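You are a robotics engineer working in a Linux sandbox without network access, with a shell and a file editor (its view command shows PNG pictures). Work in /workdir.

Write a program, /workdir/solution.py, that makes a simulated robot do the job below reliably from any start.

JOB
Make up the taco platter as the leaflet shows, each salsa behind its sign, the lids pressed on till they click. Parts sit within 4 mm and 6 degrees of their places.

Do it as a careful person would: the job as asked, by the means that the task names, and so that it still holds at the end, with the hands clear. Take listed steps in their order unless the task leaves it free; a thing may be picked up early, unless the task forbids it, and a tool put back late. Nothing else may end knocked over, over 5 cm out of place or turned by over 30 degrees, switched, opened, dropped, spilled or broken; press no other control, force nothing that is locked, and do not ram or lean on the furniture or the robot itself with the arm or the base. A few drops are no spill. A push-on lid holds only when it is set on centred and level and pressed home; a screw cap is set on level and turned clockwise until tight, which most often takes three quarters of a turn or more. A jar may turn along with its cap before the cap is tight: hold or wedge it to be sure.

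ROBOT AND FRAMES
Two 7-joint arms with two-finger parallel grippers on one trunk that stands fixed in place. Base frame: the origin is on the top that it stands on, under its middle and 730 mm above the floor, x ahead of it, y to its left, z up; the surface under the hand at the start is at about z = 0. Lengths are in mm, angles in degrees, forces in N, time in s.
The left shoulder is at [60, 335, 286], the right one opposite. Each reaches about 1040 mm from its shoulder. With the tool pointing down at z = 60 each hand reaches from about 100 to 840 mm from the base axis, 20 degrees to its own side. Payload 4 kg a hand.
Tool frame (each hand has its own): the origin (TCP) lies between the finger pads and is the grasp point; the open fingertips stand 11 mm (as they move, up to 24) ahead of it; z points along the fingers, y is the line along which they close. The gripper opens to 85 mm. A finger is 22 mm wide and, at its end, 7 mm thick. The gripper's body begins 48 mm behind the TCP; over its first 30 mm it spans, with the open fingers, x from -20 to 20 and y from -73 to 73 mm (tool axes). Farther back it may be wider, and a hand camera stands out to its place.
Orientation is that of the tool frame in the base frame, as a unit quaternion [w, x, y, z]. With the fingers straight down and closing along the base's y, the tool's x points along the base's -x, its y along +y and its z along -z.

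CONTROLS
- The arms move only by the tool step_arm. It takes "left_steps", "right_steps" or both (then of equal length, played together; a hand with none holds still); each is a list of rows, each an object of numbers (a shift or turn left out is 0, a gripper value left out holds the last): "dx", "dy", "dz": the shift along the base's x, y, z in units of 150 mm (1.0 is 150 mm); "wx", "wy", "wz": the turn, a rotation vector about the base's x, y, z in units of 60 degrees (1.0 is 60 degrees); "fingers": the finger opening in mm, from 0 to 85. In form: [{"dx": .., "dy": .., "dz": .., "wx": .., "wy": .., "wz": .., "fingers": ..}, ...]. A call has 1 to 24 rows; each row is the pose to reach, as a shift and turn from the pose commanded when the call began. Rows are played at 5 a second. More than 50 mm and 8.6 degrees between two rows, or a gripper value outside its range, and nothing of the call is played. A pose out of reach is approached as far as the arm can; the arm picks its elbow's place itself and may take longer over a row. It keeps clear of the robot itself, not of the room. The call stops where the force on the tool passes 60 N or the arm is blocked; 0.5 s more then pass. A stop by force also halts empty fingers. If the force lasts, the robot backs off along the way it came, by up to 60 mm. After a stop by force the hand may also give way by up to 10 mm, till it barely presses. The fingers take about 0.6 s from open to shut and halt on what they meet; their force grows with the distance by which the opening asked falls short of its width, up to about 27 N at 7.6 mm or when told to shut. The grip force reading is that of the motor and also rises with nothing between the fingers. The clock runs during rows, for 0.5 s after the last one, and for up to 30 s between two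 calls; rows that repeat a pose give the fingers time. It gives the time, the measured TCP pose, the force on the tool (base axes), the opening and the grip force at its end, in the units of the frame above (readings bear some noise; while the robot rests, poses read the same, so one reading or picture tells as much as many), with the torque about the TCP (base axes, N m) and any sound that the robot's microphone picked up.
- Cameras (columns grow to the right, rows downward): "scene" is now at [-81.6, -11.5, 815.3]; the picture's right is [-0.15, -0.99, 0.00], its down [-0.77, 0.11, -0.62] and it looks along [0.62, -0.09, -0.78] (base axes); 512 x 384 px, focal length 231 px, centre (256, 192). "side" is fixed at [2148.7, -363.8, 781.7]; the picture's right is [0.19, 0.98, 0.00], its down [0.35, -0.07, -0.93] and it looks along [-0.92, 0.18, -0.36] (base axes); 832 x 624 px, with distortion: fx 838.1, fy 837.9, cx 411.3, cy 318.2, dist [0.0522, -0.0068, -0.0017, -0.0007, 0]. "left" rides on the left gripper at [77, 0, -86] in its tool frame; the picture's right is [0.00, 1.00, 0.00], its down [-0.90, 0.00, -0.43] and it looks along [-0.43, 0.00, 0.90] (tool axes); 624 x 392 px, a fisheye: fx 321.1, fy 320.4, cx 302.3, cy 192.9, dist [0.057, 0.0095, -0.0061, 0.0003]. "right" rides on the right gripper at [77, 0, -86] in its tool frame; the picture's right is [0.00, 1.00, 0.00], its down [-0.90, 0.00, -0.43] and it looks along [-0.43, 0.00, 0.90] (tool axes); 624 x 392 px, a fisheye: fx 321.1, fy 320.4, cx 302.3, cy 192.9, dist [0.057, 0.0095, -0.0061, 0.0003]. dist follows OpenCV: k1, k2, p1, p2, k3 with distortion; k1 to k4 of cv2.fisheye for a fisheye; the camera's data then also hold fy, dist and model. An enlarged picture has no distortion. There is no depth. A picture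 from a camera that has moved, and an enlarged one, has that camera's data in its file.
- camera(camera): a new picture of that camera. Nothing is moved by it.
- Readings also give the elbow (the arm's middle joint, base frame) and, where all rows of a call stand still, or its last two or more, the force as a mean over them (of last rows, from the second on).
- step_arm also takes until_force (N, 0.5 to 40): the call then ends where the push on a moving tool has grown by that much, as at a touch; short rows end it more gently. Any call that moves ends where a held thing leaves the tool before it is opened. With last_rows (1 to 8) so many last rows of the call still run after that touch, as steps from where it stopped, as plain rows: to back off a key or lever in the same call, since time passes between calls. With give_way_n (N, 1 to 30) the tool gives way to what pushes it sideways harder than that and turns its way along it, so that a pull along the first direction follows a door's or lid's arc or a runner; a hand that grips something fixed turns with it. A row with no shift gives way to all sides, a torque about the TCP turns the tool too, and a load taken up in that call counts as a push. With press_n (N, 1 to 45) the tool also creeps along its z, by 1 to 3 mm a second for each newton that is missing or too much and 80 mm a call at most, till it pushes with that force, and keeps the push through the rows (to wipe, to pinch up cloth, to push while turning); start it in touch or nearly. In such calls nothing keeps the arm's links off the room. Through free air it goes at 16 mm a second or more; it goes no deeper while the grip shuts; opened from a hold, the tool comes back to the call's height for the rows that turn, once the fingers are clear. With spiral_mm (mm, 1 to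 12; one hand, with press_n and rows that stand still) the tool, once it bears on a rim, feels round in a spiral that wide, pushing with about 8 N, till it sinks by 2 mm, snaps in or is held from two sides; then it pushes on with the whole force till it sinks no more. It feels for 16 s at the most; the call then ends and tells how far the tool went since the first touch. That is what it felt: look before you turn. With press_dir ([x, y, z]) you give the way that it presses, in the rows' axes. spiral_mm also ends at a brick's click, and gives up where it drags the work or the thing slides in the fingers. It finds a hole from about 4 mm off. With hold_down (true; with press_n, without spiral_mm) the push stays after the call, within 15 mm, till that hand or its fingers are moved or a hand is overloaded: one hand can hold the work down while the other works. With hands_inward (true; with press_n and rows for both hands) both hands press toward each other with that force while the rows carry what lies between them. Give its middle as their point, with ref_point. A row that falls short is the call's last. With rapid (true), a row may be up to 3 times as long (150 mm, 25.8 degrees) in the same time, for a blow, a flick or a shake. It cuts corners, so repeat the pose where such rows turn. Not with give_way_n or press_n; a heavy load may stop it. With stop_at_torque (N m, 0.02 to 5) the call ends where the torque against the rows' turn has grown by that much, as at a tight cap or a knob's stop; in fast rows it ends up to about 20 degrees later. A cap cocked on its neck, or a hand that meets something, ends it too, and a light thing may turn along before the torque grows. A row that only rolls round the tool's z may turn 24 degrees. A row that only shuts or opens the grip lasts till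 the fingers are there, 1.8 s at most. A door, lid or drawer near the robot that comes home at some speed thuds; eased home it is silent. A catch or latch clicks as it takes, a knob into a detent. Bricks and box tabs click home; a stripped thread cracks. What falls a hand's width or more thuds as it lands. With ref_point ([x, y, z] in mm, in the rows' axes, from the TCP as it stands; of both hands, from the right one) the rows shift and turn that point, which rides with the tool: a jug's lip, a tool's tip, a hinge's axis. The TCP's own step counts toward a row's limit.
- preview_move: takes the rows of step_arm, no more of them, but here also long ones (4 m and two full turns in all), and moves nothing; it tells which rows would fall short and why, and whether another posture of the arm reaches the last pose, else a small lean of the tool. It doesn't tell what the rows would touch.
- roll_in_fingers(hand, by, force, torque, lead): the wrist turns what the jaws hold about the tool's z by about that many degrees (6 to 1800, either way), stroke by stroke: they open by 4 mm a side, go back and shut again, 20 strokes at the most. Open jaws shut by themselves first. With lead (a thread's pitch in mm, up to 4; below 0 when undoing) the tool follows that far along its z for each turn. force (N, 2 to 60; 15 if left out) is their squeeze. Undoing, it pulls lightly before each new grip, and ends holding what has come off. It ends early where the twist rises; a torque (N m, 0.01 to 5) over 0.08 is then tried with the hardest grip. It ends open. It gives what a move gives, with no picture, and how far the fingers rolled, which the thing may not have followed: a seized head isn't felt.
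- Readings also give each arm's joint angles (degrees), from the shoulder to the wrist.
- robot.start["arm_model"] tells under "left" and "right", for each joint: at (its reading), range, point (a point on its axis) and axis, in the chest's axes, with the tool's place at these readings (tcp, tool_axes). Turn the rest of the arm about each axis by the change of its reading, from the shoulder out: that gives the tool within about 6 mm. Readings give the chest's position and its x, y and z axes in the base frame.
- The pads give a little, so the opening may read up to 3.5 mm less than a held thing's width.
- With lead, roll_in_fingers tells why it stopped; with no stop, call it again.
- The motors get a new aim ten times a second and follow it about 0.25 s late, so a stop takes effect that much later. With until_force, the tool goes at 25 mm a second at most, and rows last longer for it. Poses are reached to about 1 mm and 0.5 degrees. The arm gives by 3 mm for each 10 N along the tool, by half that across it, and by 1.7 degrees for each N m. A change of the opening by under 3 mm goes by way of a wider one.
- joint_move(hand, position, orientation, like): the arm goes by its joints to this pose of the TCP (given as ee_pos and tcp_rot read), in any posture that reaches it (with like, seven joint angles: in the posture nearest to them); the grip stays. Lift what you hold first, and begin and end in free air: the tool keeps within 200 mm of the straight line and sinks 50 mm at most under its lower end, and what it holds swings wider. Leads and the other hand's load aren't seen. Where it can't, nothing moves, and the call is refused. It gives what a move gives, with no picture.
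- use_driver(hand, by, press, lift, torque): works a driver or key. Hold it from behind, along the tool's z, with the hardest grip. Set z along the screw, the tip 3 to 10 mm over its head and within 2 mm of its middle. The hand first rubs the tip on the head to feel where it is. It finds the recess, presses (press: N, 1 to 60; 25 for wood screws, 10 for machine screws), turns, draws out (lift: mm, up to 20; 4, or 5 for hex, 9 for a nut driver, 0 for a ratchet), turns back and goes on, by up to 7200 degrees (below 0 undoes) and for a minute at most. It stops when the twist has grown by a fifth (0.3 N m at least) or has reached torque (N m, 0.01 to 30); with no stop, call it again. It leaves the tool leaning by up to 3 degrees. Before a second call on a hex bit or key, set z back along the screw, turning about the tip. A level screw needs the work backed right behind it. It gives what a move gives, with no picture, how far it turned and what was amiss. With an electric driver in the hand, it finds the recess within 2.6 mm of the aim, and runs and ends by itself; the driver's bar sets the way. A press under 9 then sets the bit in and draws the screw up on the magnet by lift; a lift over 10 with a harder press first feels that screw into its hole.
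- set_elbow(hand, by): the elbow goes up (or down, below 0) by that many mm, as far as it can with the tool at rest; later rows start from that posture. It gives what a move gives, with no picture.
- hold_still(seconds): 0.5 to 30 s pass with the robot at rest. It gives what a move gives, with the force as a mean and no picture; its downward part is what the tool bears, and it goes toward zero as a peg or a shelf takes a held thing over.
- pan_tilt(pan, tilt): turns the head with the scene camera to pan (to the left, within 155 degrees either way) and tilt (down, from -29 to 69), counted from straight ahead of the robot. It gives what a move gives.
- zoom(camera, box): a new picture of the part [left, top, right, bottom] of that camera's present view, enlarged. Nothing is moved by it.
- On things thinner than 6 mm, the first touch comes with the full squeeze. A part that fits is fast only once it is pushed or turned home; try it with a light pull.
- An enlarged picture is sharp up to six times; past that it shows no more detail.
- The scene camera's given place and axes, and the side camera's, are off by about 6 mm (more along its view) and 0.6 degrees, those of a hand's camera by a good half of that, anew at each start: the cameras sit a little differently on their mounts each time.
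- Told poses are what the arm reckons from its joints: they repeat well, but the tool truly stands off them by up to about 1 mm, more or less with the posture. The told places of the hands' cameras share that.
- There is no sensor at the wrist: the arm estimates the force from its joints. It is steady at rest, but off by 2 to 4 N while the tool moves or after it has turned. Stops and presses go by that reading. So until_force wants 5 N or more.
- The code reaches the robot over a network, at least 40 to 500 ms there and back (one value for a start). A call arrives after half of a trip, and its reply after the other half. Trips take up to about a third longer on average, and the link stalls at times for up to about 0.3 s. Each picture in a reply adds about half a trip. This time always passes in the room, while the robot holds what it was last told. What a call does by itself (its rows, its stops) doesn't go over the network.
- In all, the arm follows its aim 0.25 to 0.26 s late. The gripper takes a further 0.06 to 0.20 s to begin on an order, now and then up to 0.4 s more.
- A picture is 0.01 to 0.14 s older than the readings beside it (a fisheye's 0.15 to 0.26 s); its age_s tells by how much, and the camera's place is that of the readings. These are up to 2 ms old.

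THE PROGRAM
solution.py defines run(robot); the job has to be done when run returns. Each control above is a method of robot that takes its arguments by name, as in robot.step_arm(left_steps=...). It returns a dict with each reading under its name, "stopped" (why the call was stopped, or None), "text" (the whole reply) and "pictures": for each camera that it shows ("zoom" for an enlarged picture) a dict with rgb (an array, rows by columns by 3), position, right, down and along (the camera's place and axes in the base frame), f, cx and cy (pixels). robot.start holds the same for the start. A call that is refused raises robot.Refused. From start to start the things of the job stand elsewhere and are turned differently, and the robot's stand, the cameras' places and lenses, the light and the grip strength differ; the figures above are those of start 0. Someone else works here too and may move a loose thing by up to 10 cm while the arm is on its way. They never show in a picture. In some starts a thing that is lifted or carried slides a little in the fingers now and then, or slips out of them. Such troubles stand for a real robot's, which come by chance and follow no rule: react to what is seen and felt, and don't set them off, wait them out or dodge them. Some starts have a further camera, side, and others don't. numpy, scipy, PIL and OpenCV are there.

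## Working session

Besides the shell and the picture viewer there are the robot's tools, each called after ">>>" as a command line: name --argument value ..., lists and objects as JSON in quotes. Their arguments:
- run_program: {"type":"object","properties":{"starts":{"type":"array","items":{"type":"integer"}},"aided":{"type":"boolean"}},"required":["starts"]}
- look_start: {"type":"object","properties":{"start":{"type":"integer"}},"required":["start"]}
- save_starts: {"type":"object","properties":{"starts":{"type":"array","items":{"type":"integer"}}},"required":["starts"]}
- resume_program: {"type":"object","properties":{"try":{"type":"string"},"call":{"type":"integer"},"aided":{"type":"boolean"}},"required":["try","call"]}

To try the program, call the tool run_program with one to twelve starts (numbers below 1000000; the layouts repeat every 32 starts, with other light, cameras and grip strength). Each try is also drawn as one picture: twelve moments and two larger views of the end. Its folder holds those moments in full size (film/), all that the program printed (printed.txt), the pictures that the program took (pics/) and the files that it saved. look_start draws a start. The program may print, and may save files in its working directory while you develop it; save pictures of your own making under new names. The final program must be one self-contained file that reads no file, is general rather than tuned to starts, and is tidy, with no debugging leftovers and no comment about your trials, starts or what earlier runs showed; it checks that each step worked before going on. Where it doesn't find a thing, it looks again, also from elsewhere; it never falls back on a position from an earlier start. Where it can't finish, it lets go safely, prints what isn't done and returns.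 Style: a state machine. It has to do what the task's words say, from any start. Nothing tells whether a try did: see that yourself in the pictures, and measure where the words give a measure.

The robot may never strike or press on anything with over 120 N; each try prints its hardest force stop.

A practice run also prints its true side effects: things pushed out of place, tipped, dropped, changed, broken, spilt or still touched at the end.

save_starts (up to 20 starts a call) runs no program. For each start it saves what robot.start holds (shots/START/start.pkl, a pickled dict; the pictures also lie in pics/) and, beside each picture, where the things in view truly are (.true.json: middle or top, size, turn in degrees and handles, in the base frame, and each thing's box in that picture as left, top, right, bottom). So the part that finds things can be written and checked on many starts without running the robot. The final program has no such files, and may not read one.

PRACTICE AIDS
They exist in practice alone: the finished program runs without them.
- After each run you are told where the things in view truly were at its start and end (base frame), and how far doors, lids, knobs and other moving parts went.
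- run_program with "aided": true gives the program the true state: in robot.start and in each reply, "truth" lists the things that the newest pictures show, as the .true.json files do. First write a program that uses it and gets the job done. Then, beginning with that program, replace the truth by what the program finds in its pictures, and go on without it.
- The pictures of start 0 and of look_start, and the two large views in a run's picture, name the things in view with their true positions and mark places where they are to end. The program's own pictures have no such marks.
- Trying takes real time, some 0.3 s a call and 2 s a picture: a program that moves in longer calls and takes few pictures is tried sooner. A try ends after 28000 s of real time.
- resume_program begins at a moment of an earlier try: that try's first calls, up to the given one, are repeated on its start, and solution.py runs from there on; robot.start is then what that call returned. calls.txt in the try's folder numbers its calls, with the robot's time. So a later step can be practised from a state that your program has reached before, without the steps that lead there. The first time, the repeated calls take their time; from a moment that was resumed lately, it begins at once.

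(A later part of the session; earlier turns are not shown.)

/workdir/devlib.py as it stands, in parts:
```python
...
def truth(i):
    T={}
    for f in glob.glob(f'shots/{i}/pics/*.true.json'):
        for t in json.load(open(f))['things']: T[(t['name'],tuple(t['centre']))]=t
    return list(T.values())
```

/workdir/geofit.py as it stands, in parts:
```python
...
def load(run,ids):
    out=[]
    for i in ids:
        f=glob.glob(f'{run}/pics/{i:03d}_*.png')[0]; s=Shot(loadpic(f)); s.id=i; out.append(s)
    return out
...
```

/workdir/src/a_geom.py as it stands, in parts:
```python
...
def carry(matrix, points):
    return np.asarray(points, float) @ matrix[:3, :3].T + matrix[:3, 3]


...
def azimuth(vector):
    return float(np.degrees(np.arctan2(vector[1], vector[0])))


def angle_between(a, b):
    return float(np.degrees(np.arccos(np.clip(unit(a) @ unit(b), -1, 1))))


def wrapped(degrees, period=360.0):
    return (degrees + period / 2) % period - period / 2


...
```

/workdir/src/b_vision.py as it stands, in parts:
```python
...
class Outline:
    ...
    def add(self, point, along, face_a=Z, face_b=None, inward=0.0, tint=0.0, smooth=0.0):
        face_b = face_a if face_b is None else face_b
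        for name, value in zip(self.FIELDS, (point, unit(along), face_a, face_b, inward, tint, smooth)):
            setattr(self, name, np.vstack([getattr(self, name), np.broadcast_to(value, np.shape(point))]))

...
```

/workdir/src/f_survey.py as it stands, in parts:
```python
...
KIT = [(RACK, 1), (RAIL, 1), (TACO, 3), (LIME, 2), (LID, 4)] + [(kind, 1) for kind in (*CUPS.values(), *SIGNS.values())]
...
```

```bash
cd /workdir && cat src/e_world.py src/f_survey.py t_survey.py
```

```text
# ---------------------------------------------------------------- the bench and what is on it

# Extents about the board's middle: (x from, x to), (y from, y to).
BENCH = ((-430.0, 160.0), (-575.0, 548.0))
MAT = ((-240.0, 130.0), (-470.0, 465.0))
COUNTER_Y, COUNTER_TOP = 575.0, 175.0
AREAS = [(x, y) for y in (-370.0, 0.0, 360.0) for x in (-250.0, 10.0)]
AREA_HALF = np.array([175.0, 215.0])


class Solid:
    """A convex obstacle. `slack` is how much nearer than usual the fingers may come to it."""

    def __init__(self, planes, corners, slack=0.0):
        self.planes, self.slack = planes, slack
        self.low, self.high = corners.min(0), corners.max(0)

    @classmethod
    def around(cls, corners, slack=0.0):
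        return cls(hull_planes(corners), corners, slack)


def clearance(solids, balls, enough=40.0):
    """The smallest gap between the balls (x, y, z, radius) and the solids, up to `enough`."""
    least = enough
    for solid in solids:
        outside = np.maximum(solid.low - balls[:, :3], balls[:, :3] - solid.high).max(1) - balls[:, 3]
        near = outside < least - solid.slack
        if near.any():
            gaps = (balls[near, :3] @ solid.planes[:, :3].T + solid.planes[:, 3]).max(1) - balls[near, 3]
            least = min(least, float(np.maximum(gaps, outside[near]).min()) + solid.slack)
    return least


def carry_balls(matrix, balls):
    return np.column_stack([carry(matrix, balls[:, :3]), balls[:, 3]])


class Thing:
    """A loose part: where it was last seen, and whether it has been set in a place."""

    def __init__(self, kind, pose):
        self.kind, self.pose = kind, pose
        self.place = None

    @property
    def middle(self):
        return carry(self.pose, self.kind.middle)

    @property
    def tilt(self):
        return angle_between(self.pose[:3, 2], Z)

    def solids(self):
        moved = inverse(self.pose)
        return [Solid(planes @ moved, carry(self.pose, hull)) for planes, hull in zip(self.kind.planes, self.kind.hulls)]


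class World:
    """What is known of the bench, and the ways through the air above it."""

    def __init__(self, board):
        self.board = board
        self.leaflet = None
        self.things = []

    def on_board(self, x, y, z=0.0):
        return self.board @ frame((x, y, z))

    def on_bench(self, x, y, height=0.0):
        return carry(self.board, (x, y, height - BOARD_TOP))

    def level_under(self, point):
        x, y, _ = carry(inverse(self.board), point)
        if abs(x) < 110 and abs(y) < 170:
            return BOARD_TOP
        return MAT_TOP if MAT[0][0] < x < MAT[0][1] and MAT[1][0] < y < MAT[1][1] else 0.0

    def fixtures(self):
        def block(x, y, z, slack=0.0):
            return Solid.around(carry(self.board, box_corners(x, y, np.array(z) - BOARD_TOP)), slack)

        solids = [block((-900, BENCH[0][1]), BENCH[1], (-40, 0), 3.0),
                  block(*MAT, (-40, MAT_TOP), 3.0),
                  block((-110, 110), (-170, 170), (-40, BOARD_TOP), 3.0),
                  block((SLOT_X - 6.5, SLOT_X + 6.5), (-142, 142), (0, BOARD_TOP + SLOT_HEIGHT)),
                  block((-1200, 900), (-900, BENCH[1][0]), (-40, 1500), -4.0),
                  block((-1200, 260), (COUNTER_Y, 1200), (-40, COUNTER_TOP), -4.0)]
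        if self.leaflet is None:
            solids.append(block((-520, -300), (-330, 330), (0, 265)))
        else:
            card = carry(self.leaflet, box_corners((0,), (-212, 212), (0, 300)))
            solids.append(Solid.around(np.vstack([card, card * (1, 1, 0) - (0, 0, 5)]), -4.0))
        return solids

    def solids(self, *ignored):
        return self.fixtures() + [solid for thing in self.things if thing not in ignored for solid in thing.solids()]

    def masked(self, shot, *ignored):
        """The shot with the known things, apart from the ignored ones, as blinds."""
        shot = copy.copy(shot)
        shot.blinds = shot.blinds + [solid.planes for thing in self.things if thing not in ignored for solid in thing.solids()]
        return shot

    def travel(self, hand, goal, fingers=None, load=None, ignored=()):
        """Takes the tool to a pose by the lowest clear way. `load` is points held, in the tool frame."""
        start, solids = hand.tool, self.solids(*ignored)
        body = np.vstack([gripper_balls(opening) for opening in {hand.opening, hand.opening if fingers is None else fingers}])
        if load is not None:
            body = np.vstack([body, np.column_stack([load, np.zeros(len(load))])])

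        def room(poses):
            return clearance(solids, np.vstack([part for pose in poses for part in (carry_balls(pose, body), hand.arm_balls(pose))]))

        wanted = min(10.0, room([start]) - 1, room([goal]) - 1)
        limit = max(1.0, hand.strain(start), hand.strain(goal)) + 0.1
        x, y, _ = carry(inverse(self.board), (start[:3, 3] + goal[:3, 3]) / 2)
        open_air = self.on_bench(np.clip(x, -140, -40), np.clip(y, -400, 400), min(start[2, 3], goal[2, 3]))
        detours = [[], [frame(start[:3, 3], goal[:3, :3])], [frame(goal[:3, 3], start[:3, :3])],
                   [frame(open_air, start[:3, :3]), frame(open_air, goal[:3, :3])]]
        best = (-np.inf, None)
        for lift, detour in sorted(itertools.product((0, 15, 30, 50, 75, 105, 140, 190, 260), range(4)),
                                   key=lambda option: option[0] + 35 * option[1]):
            level = min(start[2, 3], goal[2, 3]) + lift
            way = [shifted(pose, max(level - pose[2, 3], 0) * Z) for pose in [start] + detours[detour] + [goal]] + [goal]
            way = [pose for before, pose in zip([start] + way, way) if not np.allclose(before, pose, atol=1e-3)] or [goal]
            poses = hand.through(way, 20.0)
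            merit = room(poses) - 40 * max(0.0, max(hand.strain(pose) for pose in poses) - limit)
            best = max(best, (merit, way), key=lambda option: option[0])
            if merit >= wanted:
                break
        if best[0] < min(wanted, 0.0) - 12:
            raise Setback(f"no clear way for the {hand.side} hand")
        hand.move(*best[1], fingers=fingers)

    def vantage(self, hand, target, distance, yaws=None, leans=(0, 12, 24, 36), above=9.0):
        """The handiest clear tool pose from which the camera sees a point."""
        solids, body = self.solids(), gripper_balls(85.0)
        now = lean_and_yaw(hand.tool[:3, :3])[1]
        yaws = now + np.arange(-180, 180, 20) if yaws is None else yaws

        def cost(option):
            pose, lean = option
            turning = abs(hand.twist(pose) - hand.twist(hand.tool))
            room = clearance(solids, np.vstack([carry_balls(pose, body), hand.arm_balls(pose)]))
            return 100 * max(0.0, hand.strain(pose) - 0.6) + 2 * max(0.0, 25 - room) + 0.1 * turning + 0.1 * abs(lean)

        return min(((hand.viewpoint(target, distance, yaw, lean, above), lean) for yaw in yaws for lean in leans), key=cost)[0]


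def find_board(shots):
    """The board's rough pose: the best fit of its rectangle to the wood colour in a picture."""
    cell, best = 4.0, (0.0, None)
    x, y = np.meshgrid(np.arange(200, 1000, cell), np.arange(-600, 600, cell), indexing="ij")
    for shot in shots:
        pixels = shot.project(np.stack([x, y, np.full_like(x, BOARD_TOP)], -1))
        rgb, seen = shot.sample(pixels, 0.7), shot.holds(pixels)
        grey = np.median(rgb[seen], axis=0)
        wood = np.float32(has_colour(rgb / grey * 128, "wood") & seen)
        for yaw in np.arange(-20, 21, 2.0):
            grid = np.stack(np.meshgrid(*[np.arange(-60, 61) * cell] * 2, indexing="ij"), -1)
            outside = (np.abs(grid @ turn(Z, yaw)[:2, :2]) - (110, 170)).max(-1)
            kernel = np.float32((outside <= 0) * 1.0 - (outside > 0) * (outside < 30))
            score = cv2.filter2D(wood, -1, kernel / (outside <= 0).sum(), borderType=cv2.BORDER_CONSTANT)
            at = np.unravel_index(np.argmax(score), score.shape)
            if score[at] > best[0]:
                best = (score[at], frame((x[at], y[at], BOARD_TOP), turn(Z, yaw)))
    return best[1] if best[0] > 0.45 else None


def balance(shot, world):
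    """Colour gains that make the mat around the board a middle grey."""
    ring = [world.on_bench(-130, y, MAT_TOP) for y in range(-200, 201, 25)]
    ring += [world.on_bench(x, y, MAT_TOP) for x in range(-110, 111, 20) for y in (-195, 190)]
    ring = np.array(ring)[unblocked(shot, np.array(ring))]
    return np.median(shot.sample(shot.project(ring), 1.5), axis=0) if len(ring) > 8 else None


def judge(kind, shots, pose):
    """How well the pictures bear out a thing at a pose; above zero it counts as seen."""
    edges, count = edge_support(kind.outline, shots, pose)
    if count < 0.12 * len(kind.outline.point):
        return -1.0
    return edges - kind.least_support - 1.5 * max(0.0, 0.7 - colour_support(kind.outline, shots, pose))


def settle(kind, shots, start, world, reaches=(6, 5, 4, 3, 2, 1.5, 1, 1)):
    """Fits a thing that rests somewhere, preferring it level. Returns its merit and its pose."""
    free = fit(kind.outline, shots, start, (8, 8, 6, 8, 8, 6), reaches)
    options = [(judge(kind, shots, free) - 0.04, free)]
    if angle_between(free[:3, 2], Z) < 25:
        middle = carry(free, kind.middle)
        level = frame(rotation=turn_between(free[:3, 2], Z) @ free[:3, :3])
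        level[:3, 3] = middle - level[:3, :3] @ kind.middle
        level[2, 3] = max(world.level_under(middle), min((0, MAT_TOP, BOARD_TOP), key=lambda z: abs(z - level[2, 3])))
        level = fit(kind.outline, shots, level, (8, 8, 1, 0.3, 0.3, 6), reaches[2:])
        options.append((judge(kind, shots, level), level))
    return max(options, key=lambda option: option[0])


def detect(kind, shot, world, centre, half, count):
    """Things of a kind within a rectangle of the bench, as (merit, pose), the likeliest first."""
    plan = Plan(shot, centre[:2] - half - kind.radius, centre[:2] + half + kind.radius, MAT_TOP / 2)
    found = []
    for start in plan.search(kind.outline, kind.attitudes(), count + 5, min(0.6 * kind.radius, 25)):
        merit, pose = settle(kind, [shot], start, world)
        foot = carry(pose, kind.corners)[:, 2].min()
        if merit > 0 and -12 < foot < 70:
            found.append((merit, pose))
    return sorted(found, key=lambda option: -option[0])


def find_leaflet(shot, world):
    """The leaflet's pose and its order of salsas, or None where they cannot be made out."""
    def posed(x, y, yaw):
        return frame(world.on_bench(x, y, 3.0), world.board[:3, :3] @ turn(Z, yaw) @ turn(Y, -LEAFLET_LEAN))

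    grey = cv2.GaussianBlur(shot.rgb.mean(2), (0, 0), 2.0)
    offsets = LEAFLET.inward * np.sign(LEAFLET.tint[:, :1]) * 7.0
    shifts = np.array([(x, y, 0) for x in np.arange(-420, -200, 7.0) for y in np.arange(-200, 201, 7.0)])
    options = []
    for yaw in np.arange(-30, 31, 3.0):
        light, dark = (shot.project(carry(posed(0, 0, yaw), LEAFLET.point + way * offsets)
                                    + (shifts @ world.board[:3, :3].T)[:, None]).astype(np.float32) for way in (1, -1))
        step = cv2.remap(grey, light, None, cv2.INTER_LINEAR) - cv2.remap(grey, dark, None, cv2.INTER_LINEAR)
        score = (np.clip(step, -40, 40) * (shot.holds(light) & shot.holds(dark))).mean(1)
        options.append((score.max(), yaw, shifts[np.argmax(score)]))
    for _, yaw, shift in sorted(options, key=lambda option: -option[0])[:3]:
        pose = fit(LEAFLET, [shot], posed(shift[0], shift[1], yaw), (15, 15, 2, 0.3, 1, 5), (14, 10, 7, 5, 3, 2, 2))
        cups = carry(pose, DRAWN_CUPS)
        if edge_support(LEAFLET, [shot], pose)[0] < 0.4 or not unblocked(shot, cups).all():
            continue
        colours = shot.sample(shot.project(cups), 1.5)
        colours /= colours.sum(1, keepdims=True)
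        inks = np.array([(0.52, 0.26, 0.22), (0.33, 0.44, 0.23), (0.48, 0.34, 0.18), (0.34, 0.34, 0.32)])
        gaps = np.linalg.norm(colours[:, None] - inks, axis=2)
        places, salsas = linear_sum_assignment(gaps)
        if gaps[places, salsas].max() < 0.11:
            return pose, [SALSAS[k] for k in salsas]
    return None


# ---------------------------------------------------------------- getting to know the bench

KIT = [(RACK, 1), (RAIL, 1), (TACO, 3), (LIME, 2), (LID, 4)] + [(kind, 1) for kind in (*CUPS.values(), *SIGNS.values())]


class Scout:
    """Moves the hand cameras about to calibrate them and to find things."""

    def __init__(self, rig):
        self.rig = rig
        self.world = None
        self.order = None
        self.working = None

    def find_bench(self):
        shot = Shot(self.rig.robot.start["pictures"]["scene"])
        for hand in self.rig.hands.values():
            hand.move(shifted(hand.tool, max(0.0, 335 - hand.tool[2, 3]) * Z), fingers=85)
        board = find_board([shot])
        for pan in (0, 20, -20):
            if board is None:
                self.rig.call("pan_tilt", pan=pan, tilt=50)
                shots = [Shot(self.rig.call("camera", camera="scene")["pictures"]["scene"])]
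                board = find_board(shots + [hand.look() for hand in self.rig.hands.values()])
        if board is None:
            raise Setback("the serving board is not in sight")
        self.world = World(board)

    def park(self, hand):
        x, y = 400.0, hand.outward * 345
        self.world.travel(hand, frame((x, y, 320), aimed(0.0)), fingers=85)
        hand.lift_elbow()

    def engage(self, hand):
        """Makes room for a hand by parking the other."""
        if self.working is not hand:
            self.park(next(other for other in self.rig.hands.values() if other is not hand))
            self.working = hand

    def calibrate(self, hand):
        """Finds how the camera truly sits on the hand, from views of the board all round."""
        self.engage(hand)
        world, out, shots = self.world, hand.outward, []
        for x, y, yaw, lean in ((-120, 150, -135, 0), (-70, -10, -75, 0), (-140, -40, -10, 18), (-90, 190, 55, 0)):
            pose = frame(world.on_bench(x, out * y, 245), aimed(out * yaw, lean))
            while hand.strain(pose) > 0.5 and np.linalg.norm(pose[:2, 3] - hand.shoulder[:2]) > 450:
                pose = shifted(pose, -10 * heading(hand.bearing(pose)))
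            world.travel(hand, pose, fingers=85)
            shots.append(hand.look(carry(world.board, box_corners((-115, 115), (-175, 175), (0,)))))
        greys = [grey for grey in (balance(shot, world) for shot in shots) if grey is not None]
        if greys:
            hand.gains = hand.gains * 128 / np.median(greys, axis=0)
        for shot in shots:
            plan = Plan(shot, world.board[:2, 3] - 220, world.board[:2, 3] + 220, BOARD_TOP)
            yaw = azimuth(world.board[:3, 0])
            for start in plan.search(BOARD, [frame(rotation=turn(Z, yaw + k)) for k in range(-4, 5)], 1, 30):
                board = fit(BOARD, shots, start, (8, 8, 0.1, 0.02, 0.02, 2), (8, 6, 5, 4, 3, 2, 2, 1.2, 1, 0.8),
                            mount_spread=(3, 3, 3, 0.4, 0.4, 0.4))
                if edge_support(BOARD, shots, board)[0] > 0.55:
                    world.board = frame(np.r_[board[:2, 3], BOARD_TOP], turn(Z, azimuth(board[:3, 0])))
                    return
                hand.mount[:] = np.eye(4)
        raise Setback(f"the {hand.side} camera could not make out the board")

    def read_leaflet(self, hand):
        self.engage(hand)
        for x, y in ((-160, 0), (-130, 70), (-130, -70), (-100, 0)):
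            self.world.travel(hand, frame(self.world.on_bench(x, y, 250), aimed(0.0, -8.0)), fingers=85)
            found = find_leaflet(hand.look(), self.world)
            if found:
                self.world.leaflet, self.order = found
                return
        raise Setback("the leaflet could not be read")

    def view_area(self, hand, centre, half, distance, yaws=None):
        self.engage(hand)
        self.world.travel(hand, self.world.vantage(hand, centre, distance, yaws), fingers=85)
        return hand.look(centre + box_corners((-half[0], half[0]), (-half[1], half[1]), (0,)))

    def nearer_hand(self, point):
        return min(self.rig.hands.values(), key=lambda hand: np.linalg.norm(point - hand.shoulder))

    def missing(self):
        counts = [(kind, count - sum(thing.kind is kind for thing in self.world.things)) for kind, count in KIT]
        return [(kind, count) for kind, count in counts if count > 0]

    def enter(self, sightings):
        """Takes the best of the (merit, kind, pose) sightings for the things that are missing."""
        for _, kind, pose in sorted(sightings, key=lambda sighting: -sighting[0]):
            new = Thing(kind, pose)
            core = np.r_[new.middle, 0.0][None]
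            taken = clearance([solid for thing in self.world.things for solid in thing.solids()], core) < 8
            if not taken and kind in dict(self.missing()):
                self.world.things.append(new)

    def take_stock(self, areas, yaws):
        """Looks over areas of the bench for whatever is missing."""
        sightings = []
        for x, y in areas:
            centre = self.world.on_bench(x, y, MAT_TOP)
            hand = self.rig.hands["left" if y > 0 else "right"]
            shot = self.view_area(hand, centre, AREA_HALF, 400.0, yaws)
            for kind, count in self.missing():
                sightings += [(merit, kind, pose) for merit, pose in detect(kind, shot, self.world, centre, AREA_HALF, count)]
        self.enter(sightings)
import pickle, time
def dump(scout,name='state.pkl'):
    w=scout.world
    pickle.dump(dict(board=w.board,leaflet=w.leaflet,order=scout.order,things=[(t.kind.name,t.kind.colour,t.pose) for t in w.things],mount={s:h.mount for s,h in scout.rig.hands.items()},gains={s:h.gains for s,h in scout.rig.hands.items()}),open(name,'wb'))
def run(robot):
    np.set_printoptions(suppress=True,precision=2,linewidth=200)
    rig=Rig(robot); sc=Scout(rig); log=[]
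    look=Hand.look
    def logged(self,points=None):
        s=look(self,points); log.append(dict(side=self.side,tool=s.tool,opening=self.opening,joints=self.reading('joint angles'),elbow=self.reading('elbow'))); pickle.dump(log,open('looks.pkl','wb')); return s
    Hand.look=logged
    t=time.time()
    sc.find_bench(); print('board',sc.world.board[:3,3],azimuth(sc.world.board[:3,0]))
    for side in ('left','right'):
        h=rig.hands[side]; sc.calibrate(h); print(side,'board',sc.world.board[:3,3],round(azimuth(sc.world.board[:3,0]),2),h.mount[:3,3],rotation_vector(h.mount[:3,:3]),h.gains)
    dump(sc)
    sc.read_leaflet(h); print(sc.order,sc.world.leaflet[:3,3]-sc.world.board[:3,3],azimuth(sc.world.leaflet[:3,0]))
    sc.take_stock(AREAS,(-20,0,20))
    dump(sc); print('missing',[(k.name,k.colour,c) for k,c in sc.missing()],round(time.time()-t))
```

```bash
cd /workdir && cat devlib.py geofit.py montage.py build.py && ls runs runs/007_start3 runs/007_start3/pics && python - <<'E'
import json,glob
print(json.dumps(json.load(open(glob.glob('shots/3/pics/*scene.true.json')[0]))[:4] if isinstance(json.load(open(glob.glob('shots/3/pics/*scene.true.json')[0])),list) else json.load(open(glob.glob('shots/3/pics/*scene.true.json')[0])))[:1500])
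E
```

```text
import numpy as np, cv2, json, glob, pickle
def loadpic(base):
    base=base.replace('.png','')
    d=json.load(open(base+'.json'))
    for k in ('position','right','down','along','dist'):
        if k in d: d[k]=np.array(d[k],float)
    d['rgb']=cv2.imread(base+'.png')[:,:,::-1].copy()
    return d
def proj(p,X):
    X=np.atleast_2d(X)-p['position']
    c=np.stack([X@p['right'],X@p['down'],X@p['along']],-1)
    x,y=c[...,0]/c[...,2],c[...,1]/c[...,2]
    if p.get('model')=='fisheye':
        r=np.hypot(c[...,0],c[...,1])+1e-9; t=np.arctan2(r,c[...,2]); k=p['dist']
        td=t*(1+k[0]*t**2+k[1]*t**4+k[2]*t**6+k[3]*t**8); x,y=c[...,0]/r*td,c[...,1]/r*td
    elif p.get('model')=='radial':
        k=p['dist']; r2=x*x+y*y; s=1+k[0]*r2+k[1]*r2**2+k[4]*r2**3
        x,y=x*s+2*k[2]*x*y+k[3]*(r2+2*x*x),y*s+k[2]*(r2+2*y*y)+2*k[3]*x*y
    return np.stack([p['f']*x+p['cx'],p.get('fy',p['f'])*y+p['cy']],-1)
def ortho(p,x0,x1,y0,y1,z,s=1.0):
    ys=np.arange(y0,y1,1/s); xs=np.arange(x0,x1,1/s)
    X,Y=np.meshgrid(xs,ys,indexing='ij')
    uv=proj(p,np.stack([X,Y,np.full_like(X,z)],-1)).astype(np.float32)
    return cv2.remap(p['rgb'],uv[...,0],uv[...,1],cv2.INTER_LINEAR)
def truth(i):
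    T={}
    for f in glob.glob(f'shots/{i}/pics/*.true.json'):
        for t in json.load(open(f))['things']: T[(t['name'],tuple(t['centre']))]=t
    return list(T.values())
import glob,sys,pickle
from devlib import loadpic
for f in sorted(glob.glob('/workdir/src/[a-z]_*.py')): exec(compile(open(f).read(),f,'exec'))
def draw(shot,outline,pose,scale=1,color=(255,0,255),img=None):
    img=shot.rgb.astype(np.uint8)[:,:,::-1].copy() if img is None else img
    idx=outline.showing(carry(inverse(pose),shot.camera[:3,3]))
    W=carry(pose,outline.point[idx])
    for pl in shot.blinds: W=W[~hidden_by(pl,shot.camera[:3,3],W)]
    for u in shot.project(W):
        if np.all(np.abs(u)<3000): cv2.circle(img,tuple(int(v) for v in np.round(u*8)),10,color,-1,cv2.LINE_AA,3)
    return img
def geofit(build,par,free,shots,reaches,verbose=True,cutmin=0.25):
    """build(par)->(outline, posefn(shot), mountfn(shot)); free: name->sigma"""
    names=list(free); p0=dict(par); par=dict(par)
    for reach in reaches:
        o,posef,mountf=build(par); C=[]
        for s in shots:
            s.mount=mountf(s); C.append(find_edges(s,o,posef(s),reach))
        def res(b):
            o,posef,mountf=b; out=[]
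            for s,(i,f,n,c) in zip(shots,C):
                out.append(np.sum((s.pixels(carry(inverse(s.told@mountf(s))@posef(s),o.point[i]))-f)*n,1))
            return np.concatenate(out)
        con=np.concatenate([c[3] for c in C]); w0=con**2/(con**2+8**2)
        r0=res(build(par)); J=[]
        for k in names:
            q=dict(par); q[k]+=0.02; J.append((res(build(q))-r0)/0.02)
        J=np.array(J).T; d=np.zeros(len(names)); S=np.array([free[k] for k in names]); off=np.array([par[k]-p0[k] for k in names])
        for it in range(8):
            r=r0+J@d; cut=max(cutmin,reach*0.35); w=w0/(1+(r/cut)**2)**2/0.5**2
            H=J.T@(J*w[:,None])+np.diag(1/S**2)
            d=-np.linalg.solve(H,J.T@(w*r0)+off/S**2)
        for k,v in zip(names,d): par[k]+=v
    r=r0+J@d
    if verbose:
        sd=np.sqrt(np.diag(np.linalg.inv(H)))
        print('n',len(r),'median',np.median(np.abs(r[con>6])).round(3),' '.join(f'{k}={par[k]:.2f}({s:.2f})' for k,s in zip(names,sd)))
    o,posef,mountf=build(par)
    for s in shots: s.mount=mountf(s)
    return par,o,posef
def load(run,ids):
    out=[]
    for i in ids:
        f=glob.glob(f'{run}/pics/{i:03d}_*.png')[0]; s=Shot(loadpic(f)); s.id=i; out.append(s)
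    return out
def show(shots,o,posef,out='view/a.png',cols=3,scale=1):
    from montage import montage
    montage([draw(s,o,posef(s)) for s in shots],out,cols,scale,labels=[str(s.id) for s in shots])
import sys,cv2,numpy as np,os
def montage(files,out,cols=2,scale=1.0,crop=None,labels=None):
    ims=[]
    for i,f in enumerate(files):
        im=cv2.imread(f) if isinstance(f,str) else f
        if im is None: continue
        if crop: im=im[crop[1]:crop[3],crop[0]:crop[2]]
        im=cv2.resize(im,None,fx=scale,fy=scale,interpolation=cv2.INTER_CUBIC if scale>1 else cv2.INTER_AREA)
        cv2.putText(im,labels[i] if labels else (f[-32:] if isinstance(f,str) else str(i)),(3,13),0,0.42,(255,0,255),1)
        ims.append(im)
    h=max(i.shape[0] for i in ims);w=max(i.shape[1] for i in ims)
    rows=(len(ims)+cols-1)//cols
    M=np.zeros((rows*h,cols*w,3),np.uint8)
    for k,i in enumerate(ims): M[k//cols*h:k//cols*h+i.shape[0],k%cols*w:k%cols*w+i.shape[1]]=i
    cv2.imwrite(out,M)
if __name__=='__main__':
    montage(sys.argv[4:],sys.argv[1],int(sys.argv[2]),float(sys.argv[3]))
import sys,glob
mods=sys.argv[1:] or sorted(glob.glob('src/[a-z]_*.py'))
out=''.join(open(f).read() for f in sorted(glob.glob('src/[a-z]_*.py')))
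for f in sys.argv[1:]: out+='\n\n'+open(f).read()
open('solution.py','w').write(out)
compile(out,'solution.py','exec'); print(len(out.splitlines()),'lines')
runs:
003_start1
004_start1
005_start29
006_start29
007_start12
007_start20
007_start3
007_start30

runs/007_start3:
calls.txt
film
film.png
looks.pkl
pics
printed.txt
solution.py
state.pkl

runs/007_start3/pics:
000_left.json
000_left.png
000_right.json
000_right.png
000_scene.json
000_scene.png
000_side.json
000_side.png
010_zoom.json
010_zoom.png
012_zoom.json
012_zoom.png
015_zoom.json
015_zoom.png
017_zoom.json
017_zoom.png
021_zoom.json
021_zoom.png
024_zoom.json
024_zoom.png
027_zoom.json
027_zoom.png
029_zoom.json
029_zoom.png
032_right.json
032_right.png
035_zoom.json
035_zoom.png
038_zoom.json
038_zoom.png
041_zoom.json
041_zoom.png
044_zoom.json
044_zoom.png
048_zoom.json
048_zoom.png
051_zoom.json
051_zoom.png
{"time_s": 0.0, "things": [{"name": "serving board", "centre": [715.0, -75.0, 28.0], "size": [340.0, 220.0, 32.0], "yaw": 90.0, "tilt": 0, "foot_top_z": [12.0, 44.0], "box": [216, 144, 294, 183]}, {"name": "steel taco rack", "centre": [447.0, -408.0, 26.0], "size": [246.0, 80.0, 32.0], "yaw": 139.0, "tilt": 5, "foot_top_z": [0.0, 51.0], "box": [318, 181, 363, 234]}, {"name": "black salsa rail", "centre": [530.0, -75.0, 19.0], "size": [324.0, 60.0, 14.0], "yaw": 90.0, "tilt": 0, "foot_top_z": [12.0, 26.0], "box": [218, 185, 297, 203]}, {"name": "beef taco", "centre": [740.0, -525.0, 38.0], "size": [44.0, 123.0, 51.0], "yaw": -72.0, "tilt": 0, "foot_top_z": [12.0, 63.0], "box": [338, 142, 358, 163]}, {"name": "beef taco", "centre": [755.0, -395.0, 38.0], "size": [44.0, 123.0, 51.0], "yaw": 90.0, "tilt": 0, "foot_top_z": [12.0, 63.0], "box": [314, 142, 328, 163]}, {"name": "beef taco", "centre": [755.0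, -315.0, 38.0], "size": [44.0, 123.0, 51.0], "yaw": 90.0, "tilt": 0, "foot_top_z": [12.0, 63.0], "box": [300, 142, 310, 164]}, {"name": "lime half", "centre": [613.0, -518.0, 24.0], "size": [46.0, 46.0, 24.0], "yaw": 151.0, "tilt": 0, "foot_top_z": [12.0, 36.0], "box": [350, 167, 361, 176]}, {"name": "lime half", "centre": [654.0, -372.0, 24.0], "size": [46.0, 46.0, 24.0], "yaw": -100.0, "tilt": 0, "foot_top_z": [12.0, 36.0], "box": [316, 162, 326, 171]}, {"name": "red salsa cup", "centre": [827.0, 338.0, 33.0], "size": [54.0, 54.0, 42.0], "yaw": -146.0, "tilt": 0, "foot_top_z": [
```

View /workdir/start0/pics/000_side.png

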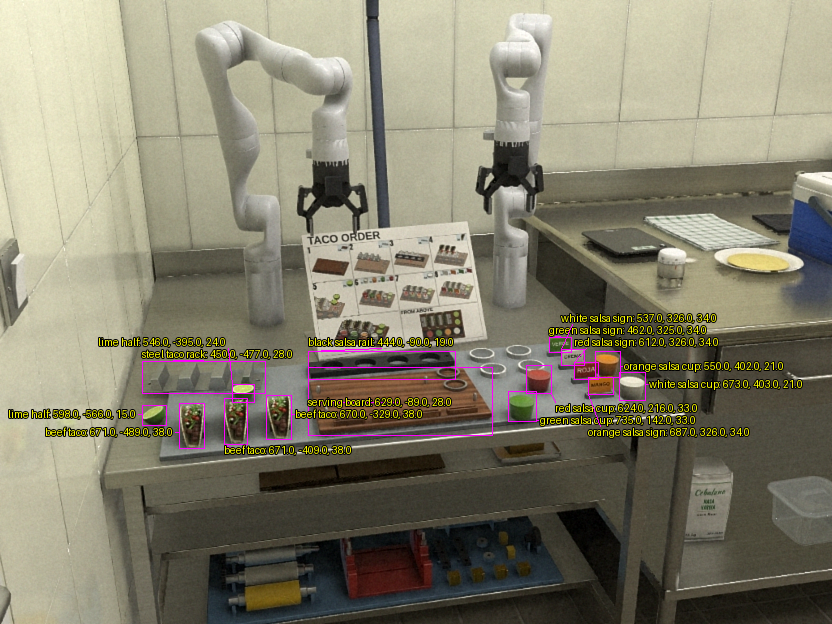

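```bash
cd /workdir && cat > cmp.py <<'E'
from geofit import *
from devlib import truth
def cmp(run,i):
    st=pickle.load(open(run+'/state.pkl','rb')); T=truth(i%32); used=set()
    K={(k.name,k.colour):k for k,_ in KIT}
    for name,col,pose in st['things']:
        k=K[name,col]; m=carry(pose,k.middle)
        if name=='lid': print('  lid',(m-st['board'][:3,3]).round(0),round(angle_between(pose[:3,2],Z))); continue
        j=min(range(len(T)),key=lambda j:np.linalg.norm(np.array(T[j]['centre'])-m)); t=T[j]; used.add(j)
        print('  ',name,col,'|',t['name'],(m-t['centre']).round(0),'tilt',round(angle_between(pose[:3,2],Z)),t['tilt'],'yaw',round(wrapped(azimuth(pose[:3,0])-t['yaw'],90),1) if not k.round else '')
    print('  missed',[(t['name'],t['centre'],t['tilt']) for j,t in enumerate(T) if j not in used and 'board' not in t['name']])
if __name__=='__main__':
    for r in sys.argv[1:]:
        print(r); cmp(r,int(r.split('start')[1]))
E
python cmp.py runs/007_start3 runs/007_start12 runs/007_start30; python montage.py view/a.png 3 0.8 runs/007_start12/pics/0{3[4-9],4*,5*}_zoom.png
```

```text
runs/007_start3
   sign orange | orange salsa sign [-1.  0.  0.] tilt 0 0 yaw -0.1
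   lime None | lime half [1. 0. 0.] tilt 0 0 yaw 
   lime None | lime half [ 0. -0.  0.] tilt 0 0 yaw 
   taco None | beef taco [ 0. -0. -1.] tilt 0 0 yaw 0.1
  lid [-101.  236.  -10.] 0
  lid [-188.  236.  -10.] 0
   taco None | beef taco [ 1.  0. -1.] tilt 0 0 yaw 0.0
  lid [-190.  322.  -10.] 0
  lid [-102.  323.  -10.] 0
   cup white | white salsa cup [-1.  0.  0.] tilt 0 0 yaw 
   rail None | black salsa rail [-1. -0.  0.] tilt 0 0 yaw 0.5
   sign white | white salsa sign [-1. -0. -3.] tilt 4 0 yaw 1.1
   cup red | red salsa cup [ 0.  1. -4.] tilt 4 0 yaw 
   rack None | steel taco rack [ 0.  0. -2.] tilt 5 5 yaw 0.0
   taco None | beef taco [ 0. -0. -0.] tilt 0 0 yaw 0.2
   cup green | green salsa cup [ 0. -2. -5.] tilt 1 0 yaw 
  missed [('red salsa sign', [700.0, 340.0, 34.0], 0), ('green salsa sign', [550.0, 340.0, 34.0], 0), ('orange salsa cup', [781.0, 426.0, 21.0], 0)]
runs/007_start12
   taco None | beef taco [3. 3. 8.] tilt 81 78 yaw 1.1
   lime None | lime half [0. 1. 0.] tilt 0 0 yaw 
   sign white | white salsa sign [ 1.  2. -4.] tilt 2 0 yaw 0.3
   lime None | lime half [0. 1. 3.] tilt 1 0 yaw 
  lid [-187.  234.  -10.] 0
  lid [-188.  322.  -10.] 0
  lid [-100.  321.  -10.] 0
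  lid [-91. 231. -10.] 0
   cup white | white salsa cup [-0.  0.  0.] tilt 0 0 yaw 
   rack None | steel taco rack [-0.  2. -3.] tilt 6 5 yaw 0.1
   cup red | red salsa cup [-4. -5. -9.] tilt 5 0 yaw 
   rail None | black salsa rail [-1.  1. -1.] tilt 0 0 yaw 0.2
   taco None | beef taco [ 0.  1. -1.] tilt 0 0 yaw 0.1
   taco None | beef taco [ 0.  4. -6.] tilt 4 0 yaw 0.0
   cup orange | beef taco [ 77. 131. -10.] tilt 92 0 yaw 
  missed [('red salsa sign', [600.0, 440.0, 34.0], 0), ('green salsa cup', [722.0, 290.0, 33.0], 0), ('green salsa sign', [450.0, 440.0, 34.0], 0), ('orange salsa cup', [332.0, 482.0, 24.0], 83), ('orange salsa sign', [675.0, 440.0, 34.0], 0)]
runs/007_start30
   lime None | lime half [0. 1. 0.] tilt 0 0 yaw 
   lime None | lime half [ 0.  0. -0.] tilt 0 0 yaw 
   taco None | beef taco [ 0.  1. -0.] tilt 0 0 yaw 0.1
   cup white | white salsa cup [-0.  0. -0.] tilt 0 0 yaw 
   rack None | steel taco rack [-0.  2. -1.] tilt 0 0 yaw 0.2
  lid [-188.  235.  -10.] 0
  lid [-101.  235.  -10.] 0
  lid [-188.  322.  -10.] 0
  lid [-100.  322.  -10.] 0
   taco None | beef taco [ 0.  1. -1.] tilt 0 0 yaw 0.5
   taco None | beef taco [-1.  1. -2.] tilt 8 10 yaw 0.9
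   sign white | white salsa sign [ 2.  3. -6.] tilt 3 0 yaw 0.4
   cup green | green salsa cup [-1. -2. -4.] tilt 0 0 yaw 
   rail None | black salsa rail [-1.  0. -1.] tilt 0 0 yaw 0.2
   cup red | red salsa sign [-16.   3.  -7.] tilt 93 0 yaw 
   cup orange | green salsa sign [10.  8. -3.] tilt 82 0 yaw 
  missed [('red salsa cup', [755.0, 370.0, 21.0], 0), ('orange salsa cup', [381.0, 327.0, 24.0], 83), ('orange salsa sign', [725.0, 290.0, 34.0], 0)]
```

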